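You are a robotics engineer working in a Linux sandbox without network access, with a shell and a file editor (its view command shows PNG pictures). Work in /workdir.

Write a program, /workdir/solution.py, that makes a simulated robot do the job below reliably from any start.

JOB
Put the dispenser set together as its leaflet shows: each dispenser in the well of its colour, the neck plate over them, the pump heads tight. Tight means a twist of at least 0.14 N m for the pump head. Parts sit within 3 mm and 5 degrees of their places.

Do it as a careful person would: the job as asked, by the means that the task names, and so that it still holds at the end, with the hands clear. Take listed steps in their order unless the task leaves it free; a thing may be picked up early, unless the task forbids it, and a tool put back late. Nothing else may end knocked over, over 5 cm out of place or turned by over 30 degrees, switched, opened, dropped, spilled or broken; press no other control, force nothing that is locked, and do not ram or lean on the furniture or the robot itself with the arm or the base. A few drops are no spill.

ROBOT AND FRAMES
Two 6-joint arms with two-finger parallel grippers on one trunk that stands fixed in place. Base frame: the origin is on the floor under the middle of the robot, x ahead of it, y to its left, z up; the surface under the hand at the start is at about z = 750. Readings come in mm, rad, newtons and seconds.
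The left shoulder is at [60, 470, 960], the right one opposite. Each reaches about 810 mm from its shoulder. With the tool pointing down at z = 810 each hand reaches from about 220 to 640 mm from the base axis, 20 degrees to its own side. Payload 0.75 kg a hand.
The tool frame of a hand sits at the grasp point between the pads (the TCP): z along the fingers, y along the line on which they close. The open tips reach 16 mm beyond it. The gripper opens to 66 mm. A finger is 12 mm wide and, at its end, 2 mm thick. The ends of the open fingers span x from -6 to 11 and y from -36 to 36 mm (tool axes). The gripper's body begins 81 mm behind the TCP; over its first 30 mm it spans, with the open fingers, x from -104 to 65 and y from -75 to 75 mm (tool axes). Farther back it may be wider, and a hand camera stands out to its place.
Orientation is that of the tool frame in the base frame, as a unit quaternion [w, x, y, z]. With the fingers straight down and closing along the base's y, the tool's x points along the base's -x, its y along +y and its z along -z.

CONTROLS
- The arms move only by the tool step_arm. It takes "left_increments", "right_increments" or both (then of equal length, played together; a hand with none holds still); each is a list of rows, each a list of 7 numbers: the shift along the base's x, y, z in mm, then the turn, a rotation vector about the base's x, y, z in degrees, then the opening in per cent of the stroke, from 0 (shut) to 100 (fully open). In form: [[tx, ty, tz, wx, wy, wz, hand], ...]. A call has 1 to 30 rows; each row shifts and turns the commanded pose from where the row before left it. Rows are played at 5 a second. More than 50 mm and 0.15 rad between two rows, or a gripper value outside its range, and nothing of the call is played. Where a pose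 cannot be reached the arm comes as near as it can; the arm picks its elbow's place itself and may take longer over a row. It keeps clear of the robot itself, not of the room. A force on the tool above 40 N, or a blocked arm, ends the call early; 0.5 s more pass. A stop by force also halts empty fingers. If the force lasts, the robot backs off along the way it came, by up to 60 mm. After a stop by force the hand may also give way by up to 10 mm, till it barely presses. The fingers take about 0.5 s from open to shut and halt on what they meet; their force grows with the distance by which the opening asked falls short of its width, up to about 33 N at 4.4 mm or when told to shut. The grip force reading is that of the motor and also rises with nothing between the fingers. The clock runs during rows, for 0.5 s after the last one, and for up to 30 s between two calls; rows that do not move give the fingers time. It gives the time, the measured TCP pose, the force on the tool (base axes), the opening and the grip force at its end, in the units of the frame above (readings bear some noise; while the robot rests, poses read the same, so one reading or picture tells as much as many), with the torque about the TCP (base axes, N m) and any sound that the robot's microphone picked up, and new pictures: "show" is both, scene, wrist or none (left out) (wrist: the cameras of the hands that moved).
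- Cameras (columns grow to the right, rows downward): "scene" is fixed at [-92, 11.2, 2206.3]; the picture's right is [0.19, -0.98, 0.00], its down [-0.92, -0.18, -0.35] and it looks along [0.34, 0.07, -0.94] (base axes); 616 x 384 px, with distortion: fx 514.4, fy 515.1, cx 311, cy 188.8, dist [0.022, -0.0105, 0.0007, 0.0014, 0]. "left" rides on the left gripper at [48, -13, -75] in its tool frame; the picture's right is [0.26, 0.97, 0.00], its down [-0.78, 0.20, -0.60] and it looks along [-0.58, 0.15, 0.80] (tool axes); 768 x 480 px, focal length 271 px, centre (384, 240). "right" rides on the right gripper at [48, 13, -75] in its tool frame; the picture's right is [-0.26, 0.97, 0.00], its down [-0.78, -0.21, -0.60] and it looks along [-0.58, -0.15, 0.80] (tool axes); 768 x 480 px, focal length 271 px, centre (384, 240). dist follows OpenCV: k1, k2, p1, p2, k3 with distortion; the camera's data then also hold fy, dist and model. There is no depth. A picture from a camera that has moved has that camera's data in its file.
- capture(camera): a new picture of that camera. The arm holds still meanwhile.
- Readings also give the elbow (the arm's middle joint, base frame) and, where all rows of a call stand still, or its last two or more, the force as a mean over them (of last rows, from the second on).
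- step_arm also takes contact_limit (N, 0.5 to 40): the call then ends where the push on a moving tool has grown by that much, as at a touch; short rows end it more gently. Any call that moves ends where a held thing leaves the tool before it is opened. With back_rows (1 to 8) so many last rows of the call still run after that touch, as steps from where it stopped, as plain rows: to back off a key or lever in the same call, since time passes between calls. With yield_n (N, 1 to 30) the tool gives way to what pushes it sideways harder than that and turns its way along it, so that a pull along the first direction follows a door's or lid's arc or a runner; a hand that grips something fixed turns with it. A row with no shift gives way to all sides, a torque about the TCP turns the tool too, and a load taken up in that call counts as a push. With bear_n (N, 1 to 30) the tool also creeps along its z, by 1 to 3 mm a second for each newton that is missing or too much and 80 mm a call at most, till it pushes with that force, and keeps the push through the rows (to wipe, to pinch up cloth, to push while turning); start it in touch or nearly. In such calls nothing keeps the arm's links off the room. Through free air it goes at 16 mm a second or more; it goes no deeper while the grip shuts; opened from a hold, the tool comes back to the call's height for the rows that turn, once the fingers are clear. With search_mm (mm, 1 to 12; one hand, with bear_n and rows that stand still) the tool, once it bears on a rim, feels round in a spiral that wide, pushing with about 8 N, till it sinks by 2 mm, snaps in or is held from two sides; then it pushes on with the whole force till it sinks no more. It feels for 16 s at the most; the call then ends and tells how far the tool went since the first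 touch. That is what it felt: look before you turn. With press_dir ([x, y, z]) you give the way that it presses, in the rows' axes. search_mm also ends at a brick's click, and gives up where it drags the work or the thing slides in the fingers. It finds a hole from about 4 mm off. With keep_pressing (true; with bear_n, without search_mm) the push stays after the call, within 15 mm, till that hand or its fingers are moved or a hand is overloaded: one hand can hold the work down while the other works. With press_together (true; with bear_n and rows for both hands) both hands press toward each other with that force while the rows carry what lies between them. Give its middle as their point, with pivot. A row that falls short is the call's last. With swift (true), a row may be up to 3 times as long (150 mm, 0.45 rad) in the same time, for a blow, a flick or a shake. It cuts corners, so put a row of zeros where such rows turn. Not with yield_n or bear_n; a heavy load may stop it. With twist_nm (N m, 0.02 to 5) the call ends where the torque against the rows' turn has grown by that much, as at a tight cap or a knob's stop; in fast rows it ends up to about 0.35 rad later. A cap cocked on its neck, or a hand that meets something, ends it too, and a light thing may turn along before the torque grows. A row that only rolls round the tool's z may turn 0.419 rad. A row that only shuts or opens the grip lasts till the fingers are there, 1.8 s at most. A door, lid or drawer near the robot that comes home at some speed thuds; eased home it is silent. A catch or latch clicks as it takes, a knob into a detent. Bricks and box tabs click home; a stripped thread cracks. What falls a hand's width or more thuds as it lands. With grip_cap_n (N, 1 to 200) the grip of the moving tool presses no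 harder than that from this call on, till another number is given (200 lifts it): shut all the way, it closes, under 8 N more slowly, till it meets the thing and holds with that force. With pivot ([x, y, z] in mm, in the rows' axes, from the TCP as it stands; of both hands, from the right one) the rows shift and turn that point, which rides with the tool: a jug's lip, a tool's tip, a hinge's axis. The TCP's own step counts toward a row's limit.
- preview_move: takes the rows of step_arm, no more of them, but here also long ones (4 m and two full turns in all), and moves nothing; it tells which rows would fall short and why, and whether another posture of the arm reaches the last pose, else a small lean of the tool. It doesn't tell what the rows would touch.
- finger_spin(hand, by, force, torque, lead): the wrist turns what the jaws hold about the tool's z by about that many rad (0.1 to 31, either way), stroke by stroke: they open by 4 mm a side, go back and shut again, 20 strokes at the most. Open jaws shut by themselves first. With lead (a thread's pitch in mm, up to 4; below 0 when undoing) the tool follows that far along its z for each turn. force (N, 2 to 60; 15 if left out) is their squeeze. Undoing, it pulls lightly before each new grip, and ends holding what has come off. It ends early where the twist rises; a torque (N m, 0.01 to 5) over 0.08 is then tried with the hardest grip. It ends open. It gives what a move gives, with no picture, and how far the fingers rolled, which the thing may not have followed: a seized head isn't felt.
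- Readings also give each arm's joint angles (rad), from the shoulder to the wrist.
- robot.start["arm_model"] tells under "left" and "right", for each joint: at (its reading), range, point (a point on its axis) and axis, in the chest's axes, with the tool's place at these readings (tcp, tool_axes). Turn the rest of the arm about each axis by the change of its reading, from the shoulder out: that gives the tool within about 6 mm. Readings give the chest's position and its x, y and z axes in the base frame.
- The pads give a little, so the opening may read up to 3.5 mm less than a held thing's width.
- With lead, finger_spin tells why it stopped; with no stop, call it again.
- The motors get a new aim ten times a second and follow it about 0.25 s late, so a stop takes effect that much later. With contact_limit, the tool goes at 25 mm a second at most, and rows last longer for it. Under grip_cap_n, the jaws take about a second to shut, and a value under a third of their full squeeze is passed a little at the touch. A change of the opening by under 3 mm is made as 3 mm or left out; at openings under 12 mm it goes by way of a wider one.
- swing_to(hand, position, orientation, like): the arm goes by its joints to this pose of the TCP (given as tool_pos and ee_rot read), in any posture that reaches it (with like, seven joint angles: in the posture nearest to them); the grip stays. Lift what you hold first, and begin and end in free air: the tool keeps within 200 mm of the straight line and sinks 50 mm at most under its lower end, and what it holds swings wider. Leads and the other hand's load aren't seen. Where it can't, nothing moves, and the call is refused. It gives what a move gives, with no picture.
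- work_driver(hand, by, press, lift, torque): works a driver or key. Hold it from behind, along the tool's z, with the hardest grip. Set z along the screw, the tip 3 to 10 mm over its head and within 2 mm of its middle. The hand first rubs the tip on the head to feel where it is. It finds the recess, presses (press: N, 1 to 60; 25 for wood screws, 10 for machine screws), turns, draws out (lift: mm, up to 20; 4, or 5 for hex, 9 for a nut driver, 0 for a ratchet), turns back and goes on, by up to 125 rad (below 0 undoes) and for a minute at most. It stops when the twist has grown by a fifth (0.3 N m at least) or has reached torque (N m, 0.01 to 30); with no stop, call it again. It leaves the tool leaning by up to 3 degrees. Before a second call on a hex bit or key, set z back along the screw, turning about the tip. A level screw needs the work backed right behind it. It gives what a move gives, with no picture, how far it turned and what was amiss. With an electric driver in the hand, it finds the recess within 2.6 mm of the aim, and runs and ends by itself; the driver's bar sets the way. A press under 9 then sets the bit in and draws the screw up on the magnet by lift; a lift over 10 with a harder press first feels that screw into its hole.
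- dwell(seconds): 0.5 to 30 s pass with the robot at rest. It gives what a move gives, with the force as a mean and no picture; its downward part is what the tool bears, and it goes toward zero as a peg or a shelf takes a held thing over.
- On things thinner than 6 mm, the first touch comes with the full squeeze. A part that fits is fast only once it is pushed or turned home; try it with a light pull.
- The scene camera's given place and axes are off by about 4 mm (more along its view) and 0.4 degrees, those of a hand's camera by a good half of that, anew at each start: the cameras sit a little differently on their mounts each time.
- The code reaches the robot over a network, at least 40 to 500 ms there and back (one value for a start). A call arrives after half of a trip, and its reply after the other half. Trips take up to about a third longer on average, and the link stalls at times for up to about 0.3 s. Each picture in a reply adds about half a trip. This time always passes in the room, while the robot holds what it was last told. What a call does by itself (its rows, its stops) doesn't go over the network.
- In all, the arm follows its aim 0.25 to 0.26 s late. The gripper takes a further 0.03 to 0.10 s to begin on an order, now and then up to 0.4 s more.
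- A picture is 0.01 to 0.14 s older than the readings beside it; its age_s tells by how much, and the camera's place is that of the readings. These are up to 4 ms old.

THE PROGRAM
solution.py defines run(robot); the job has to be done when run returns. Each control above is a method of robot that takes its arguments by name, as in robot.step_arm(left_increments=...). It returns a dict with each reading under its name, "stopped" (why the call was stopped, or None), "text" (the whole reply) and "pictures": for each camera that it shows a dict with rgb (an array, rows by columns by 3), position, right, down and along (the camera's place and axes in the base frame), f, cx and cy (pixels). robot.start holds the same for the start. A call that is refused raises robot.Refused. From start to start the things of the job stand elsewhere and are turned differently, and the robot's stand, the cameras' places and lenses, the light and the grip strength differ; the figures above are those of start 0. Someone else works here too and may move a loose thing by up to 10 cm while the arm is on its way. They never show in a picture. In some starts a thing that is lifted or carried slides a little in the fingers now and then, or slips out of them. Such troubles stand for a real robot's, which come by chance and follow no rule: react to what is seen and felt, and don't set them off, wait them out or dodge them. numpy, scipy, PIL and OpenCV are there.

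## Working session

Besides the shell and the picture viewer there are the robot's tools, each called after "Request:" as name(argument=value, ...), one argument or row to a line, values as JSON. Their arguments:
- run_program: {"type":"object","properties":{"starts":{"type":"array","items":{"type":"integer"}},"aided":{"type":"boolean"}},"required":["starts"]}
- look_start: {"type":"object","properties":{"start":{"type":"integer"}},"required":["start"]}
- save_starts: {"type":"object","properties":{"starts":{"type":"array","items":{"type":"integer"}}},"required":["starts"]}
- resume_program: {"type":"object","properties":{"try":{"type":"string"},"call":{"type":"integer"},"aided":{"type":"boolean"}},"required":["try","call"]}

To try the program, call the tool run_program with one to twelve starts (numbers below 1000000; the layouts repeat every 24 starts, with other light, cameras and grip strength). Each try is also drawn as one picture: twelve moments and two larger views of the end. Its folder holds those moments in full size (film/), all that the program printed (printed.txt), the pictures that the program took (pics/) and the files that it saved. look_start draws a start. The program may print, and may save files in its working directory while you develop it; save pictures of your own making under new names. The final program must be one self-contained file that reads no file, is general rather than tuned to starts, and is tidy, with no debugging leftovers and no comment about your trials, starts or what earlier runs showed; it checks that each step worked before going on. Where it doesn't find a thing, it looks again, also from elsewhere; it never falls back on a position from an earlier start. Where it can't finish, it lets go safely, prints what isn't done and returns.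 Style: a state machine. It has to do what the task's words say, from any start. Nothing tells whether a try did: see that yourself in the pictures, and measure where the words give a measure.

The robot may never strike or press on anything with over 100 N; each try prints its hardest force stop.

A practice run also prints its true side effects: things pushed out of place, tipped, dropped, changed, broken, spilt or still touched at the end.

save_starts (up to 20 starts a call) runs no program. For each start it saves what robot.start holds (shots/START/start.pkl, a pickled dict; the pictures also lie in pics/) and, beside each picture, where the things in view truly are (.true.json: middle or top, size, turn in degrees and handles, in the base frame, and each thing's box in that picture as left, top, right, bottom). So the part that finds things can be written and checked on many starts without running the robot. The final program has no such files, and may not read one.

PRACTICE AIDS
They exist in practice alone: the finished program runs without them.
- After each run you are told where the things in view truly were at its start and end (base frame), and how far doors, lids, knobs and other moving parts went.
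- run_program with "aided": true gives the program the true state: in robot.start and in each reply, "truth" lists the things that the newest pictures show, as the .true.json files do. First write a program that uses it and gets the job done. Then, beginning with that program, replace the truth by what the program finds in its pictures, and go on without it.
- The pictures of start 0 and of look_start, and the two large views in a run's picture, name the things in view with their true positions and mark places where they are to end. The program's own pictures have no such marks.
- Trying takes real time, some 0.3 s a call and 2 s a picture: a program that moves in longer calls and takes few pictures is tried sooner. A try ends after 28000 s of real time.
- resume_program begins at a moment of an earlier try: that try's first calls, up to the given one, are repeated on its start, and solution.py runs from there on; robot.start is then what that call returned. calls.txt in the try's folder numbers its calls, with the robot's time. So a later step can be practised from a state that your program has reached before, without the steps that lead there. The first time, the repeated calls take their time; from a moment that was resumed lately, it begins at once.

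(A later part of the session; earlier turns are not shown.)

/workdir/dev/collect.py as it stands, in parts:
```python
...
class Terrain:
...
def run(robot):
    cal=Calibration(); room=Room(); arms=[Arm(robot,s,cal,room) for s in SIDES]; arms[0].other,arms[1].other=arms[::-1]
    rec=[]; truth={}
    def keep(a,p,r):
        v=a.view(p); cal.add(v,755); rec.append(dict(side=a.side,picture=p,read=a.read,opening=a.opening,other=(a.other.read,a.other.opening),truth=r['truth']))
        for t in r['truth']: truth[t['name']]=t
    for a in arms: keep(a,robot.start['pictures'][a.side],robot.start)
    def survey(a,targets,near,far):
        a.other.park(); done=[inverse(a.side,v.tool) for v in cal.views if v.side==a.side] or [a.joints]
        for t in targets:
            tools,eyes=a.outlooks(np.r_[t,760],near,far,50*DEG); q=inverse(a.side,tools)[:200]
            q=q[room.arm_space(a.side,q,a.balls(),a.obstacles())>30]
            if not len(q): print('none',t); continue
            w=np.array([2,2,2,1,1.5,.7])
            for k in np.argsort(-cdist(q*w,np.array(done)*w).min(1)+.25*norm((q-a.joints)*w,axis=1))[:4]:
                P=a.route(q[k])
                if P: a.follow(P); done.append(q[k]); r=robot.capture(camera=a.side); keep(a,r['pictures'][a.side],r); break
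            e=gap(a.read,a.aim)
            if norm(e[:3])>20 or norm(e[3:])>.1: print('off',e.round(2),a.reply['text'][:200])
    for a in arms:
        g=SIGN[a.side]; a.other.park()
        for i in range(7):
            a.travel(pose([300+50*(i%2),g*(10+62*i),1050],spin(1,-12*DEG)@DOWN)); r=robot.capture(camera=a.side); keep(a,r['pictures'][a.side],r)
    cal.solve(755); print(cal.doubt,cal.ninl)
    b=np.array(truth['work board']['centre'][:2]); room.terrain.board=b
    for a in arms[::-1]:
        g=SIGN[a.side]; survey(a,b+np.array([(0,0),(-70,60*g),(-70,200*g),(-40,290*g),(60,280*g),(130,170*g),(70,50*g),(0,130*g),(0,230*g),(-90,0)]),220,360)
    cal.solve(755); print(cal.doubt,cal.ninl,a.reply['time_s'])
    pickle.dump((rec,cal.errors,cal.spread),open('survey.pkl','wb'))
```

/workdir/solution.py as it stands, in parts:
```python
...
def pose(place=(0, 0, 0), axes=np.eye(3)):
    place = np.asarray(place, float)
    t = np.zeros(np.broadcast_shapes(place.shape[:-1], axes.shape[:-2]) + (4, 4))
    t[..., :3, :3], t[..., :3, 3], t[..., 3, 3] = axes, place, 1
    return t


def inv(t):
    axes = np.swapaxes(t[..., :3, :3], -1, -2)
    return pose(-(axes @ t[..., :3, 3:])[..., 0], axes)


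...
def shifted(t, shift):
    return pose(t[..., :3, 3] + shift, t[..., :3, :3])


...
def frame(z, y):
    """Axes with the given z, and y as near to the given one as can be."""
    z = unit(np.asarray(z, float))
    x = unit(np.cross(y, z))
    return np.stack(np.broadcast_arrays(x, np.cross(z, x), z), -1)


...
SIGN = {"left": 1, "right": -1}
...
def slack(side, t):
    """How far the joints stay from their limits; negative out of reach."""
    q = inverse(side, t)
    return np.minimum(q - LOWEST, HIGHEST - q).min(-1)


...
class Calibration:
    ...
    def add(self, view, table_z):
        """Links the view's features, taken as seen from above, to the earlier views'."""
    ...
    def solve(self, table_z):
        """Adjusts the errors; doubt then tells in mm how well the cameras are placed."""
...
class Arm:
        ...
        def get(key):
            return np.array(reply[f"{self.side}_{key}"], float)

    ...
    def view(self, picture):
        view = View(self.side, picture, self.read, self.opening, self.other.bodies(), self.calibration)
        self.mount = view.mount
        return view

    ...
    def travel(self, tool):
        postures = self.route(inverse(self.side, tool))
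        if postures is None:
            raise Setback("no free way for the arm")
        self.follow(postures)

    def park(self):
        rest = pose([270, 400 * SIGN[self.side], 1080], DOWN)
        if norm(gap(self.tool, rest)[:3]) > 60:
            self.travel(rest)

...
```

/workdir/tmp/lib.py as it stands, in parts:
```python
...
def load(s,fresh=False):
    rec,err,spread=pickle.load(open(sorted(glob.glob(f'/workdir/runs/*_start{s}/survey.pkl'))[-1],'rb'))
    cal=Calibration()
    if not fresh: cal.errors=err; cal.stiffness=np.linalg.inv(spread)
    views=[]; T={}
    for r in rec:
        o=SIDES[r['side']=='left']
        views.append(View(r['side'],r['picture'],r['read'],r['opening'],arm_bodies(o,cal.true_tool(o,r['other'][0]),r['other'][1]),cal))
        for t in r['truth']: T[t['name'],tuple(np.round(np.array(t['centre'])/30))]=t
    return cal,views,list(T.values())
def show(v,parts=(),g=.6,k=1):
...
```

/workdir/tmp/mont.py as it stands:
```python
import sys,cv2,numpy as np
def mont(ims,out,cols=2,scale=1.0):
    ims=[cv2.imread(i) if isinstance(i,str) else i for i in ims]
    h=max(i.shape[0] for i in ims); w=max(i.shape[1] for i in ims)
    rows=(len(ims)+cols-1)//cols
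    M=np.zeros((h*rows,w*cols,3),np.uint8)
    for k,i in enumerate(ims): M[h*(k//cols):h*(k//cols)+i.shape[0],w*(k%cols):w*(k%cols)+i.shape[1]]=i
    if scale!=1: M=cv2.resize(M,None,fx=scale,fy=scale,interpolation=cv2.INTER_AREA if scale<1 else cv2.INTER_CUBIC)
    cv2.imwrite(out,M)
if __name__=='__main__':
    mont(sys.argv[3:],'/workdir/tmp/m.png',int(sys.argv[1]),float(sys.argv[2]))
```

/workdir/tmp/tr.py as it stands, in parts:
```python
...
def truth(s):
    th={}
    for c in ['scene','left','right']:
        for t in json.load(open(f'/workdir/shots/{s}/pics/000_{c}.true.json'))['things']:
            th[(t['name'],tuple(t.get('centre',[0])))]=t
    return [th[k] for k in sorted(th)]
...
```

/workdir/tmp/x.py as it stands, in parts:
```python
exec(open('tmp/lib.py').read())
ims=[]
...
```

View /workdir/tmp/m.png

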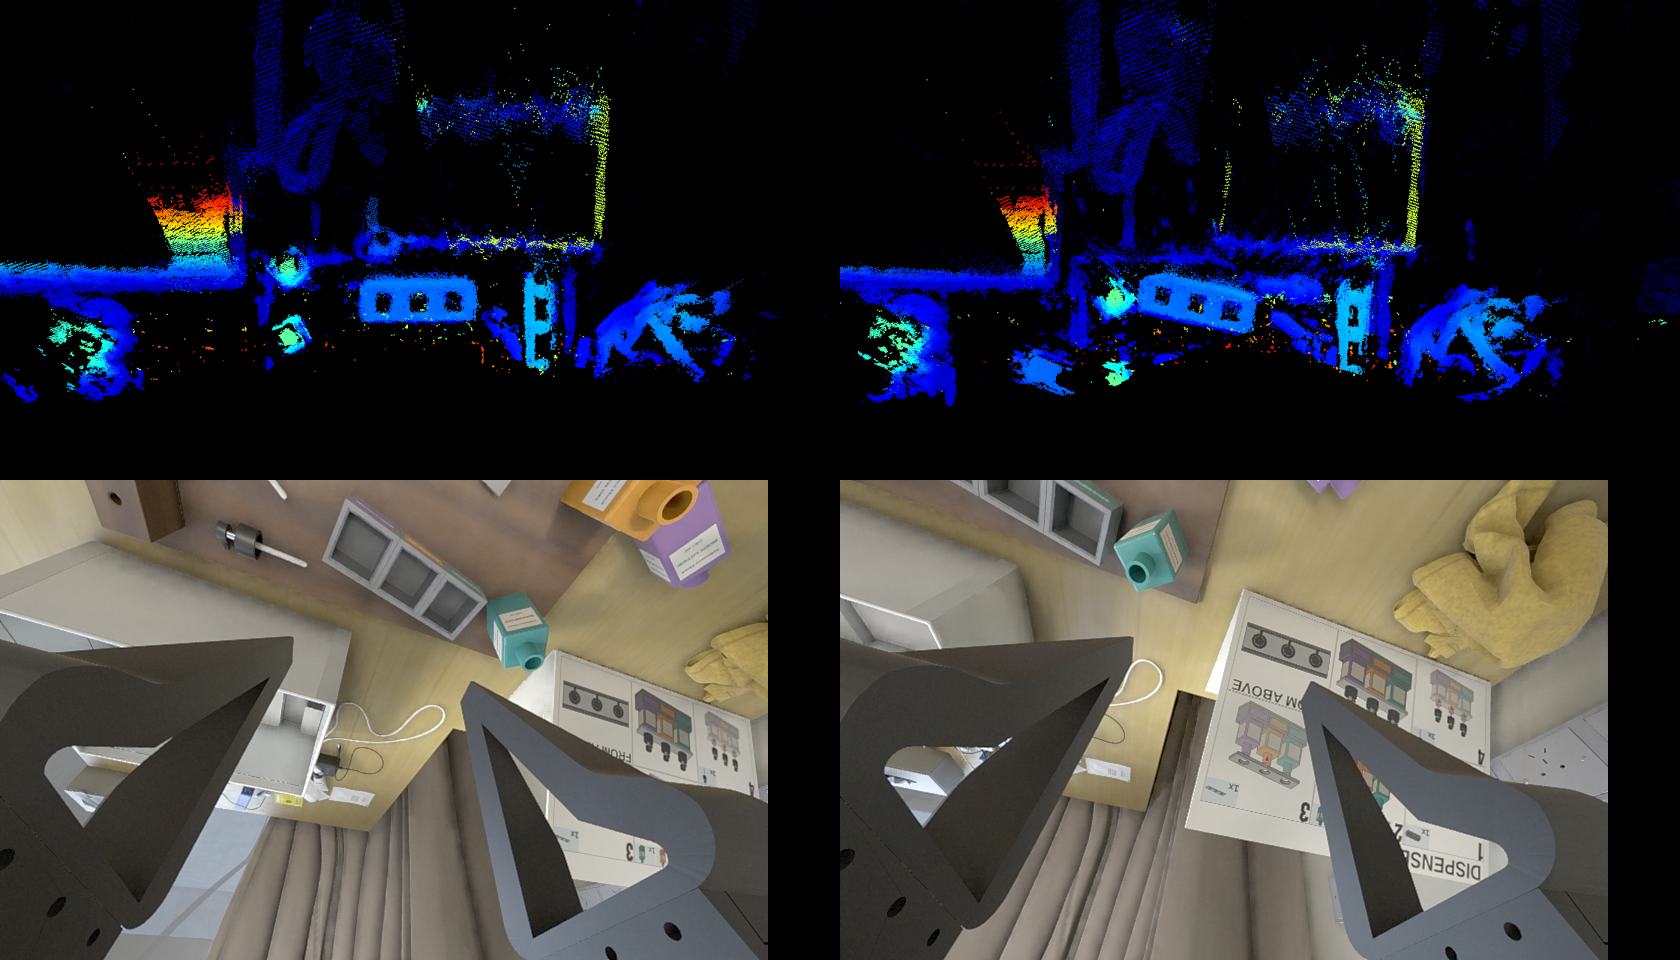

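```bash
cd /workdir && python3 - <<'E'
s=open('dev/collect.py').read()
a=s.index("    for a in arms:\n        g=SIGN[a.side]; a.other.park()")
s=s[:a]+'''    for a in arms:
        g=SIGN[a.side]; survey(a,[(330,230*g+40),(500,230*g+40),(520,60*g+40),(400,20),(330,60*g+40),(420,150*g+40)],330,450)
    cal.solve(755); print(cal.doubt,cal.ninl); n1=len(rec)
    b=np.array(truth['work board']['centre'][:2]); room.terrain.board=b; st=[]
    ST={'right':[((0,-360,780),-300,X),((150,-150,860),-190,Y)],'left':[((150,60,860),110,Y),((170,370,900),330,Y),((-20,440,780),380,-X)]}
    for a in arms[::-1]:
        a.other.park(); g=SIGN[a.side]
        for t,y,right in ST[a.side]:
            t=np.r_[b,0]+t; eye=np.array([290,b[1]+y,1130])
            T=pose(eye,frame(t-eye,np.cross(t-eye,right))@frame([0,-.55,1],Y).T)@inv(a.mount); st.append(len(rec))
            for d in (-22*X+28*g*Y,0*X,28*X+22*g*Y):
                if slack(a.side,shifted(T,d))<.1: print('slack',t,slack(a.side,shifted(T,d)))
                a.travel(shifted(T,d)); r=robot.capture(camera=a.side); keep(a,r['pictures'][a.side],r,not d.any())
    for a in arms:
        g=SIGN[a.side]; survey(a,b+np.array([(-70,40*g),(-70,200*g),(-30,290*g),(60,270*g),(130,150*g),(60,30*g),(0,160*g)]),220,340)
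    cal.solve(755); print(cal.doubt,cal.ninl,a.reply['time_s'])
    rec[0]['n1']=n1; rec[0]['st']=st
    pickle.dump((rec,cal.errors,cal.spread),open('survey.pkl','wb'))
'''
s=s.replace("def keep(a,p,r):\n        v=a.view(p); cal.add(v,755);","def keep(a,p,r,add=True):\n        v=a.view(p); add and cal.add(v,755);")
open('dev/collect.py','w').write(s)
s=open('tmp/lib.py').read()
s=s.replace("    return cal,views,list","    cal.n1=rec[0].get('n1'); cal.st=rec[0].get('st')\n    return cal,views,list")
open('tmp/lib.py','w').write(s)
E
cat src/*.py dev/collect.py > solution.py; rm -rf runs/016* runs/017*
```

```text
(no output)
```

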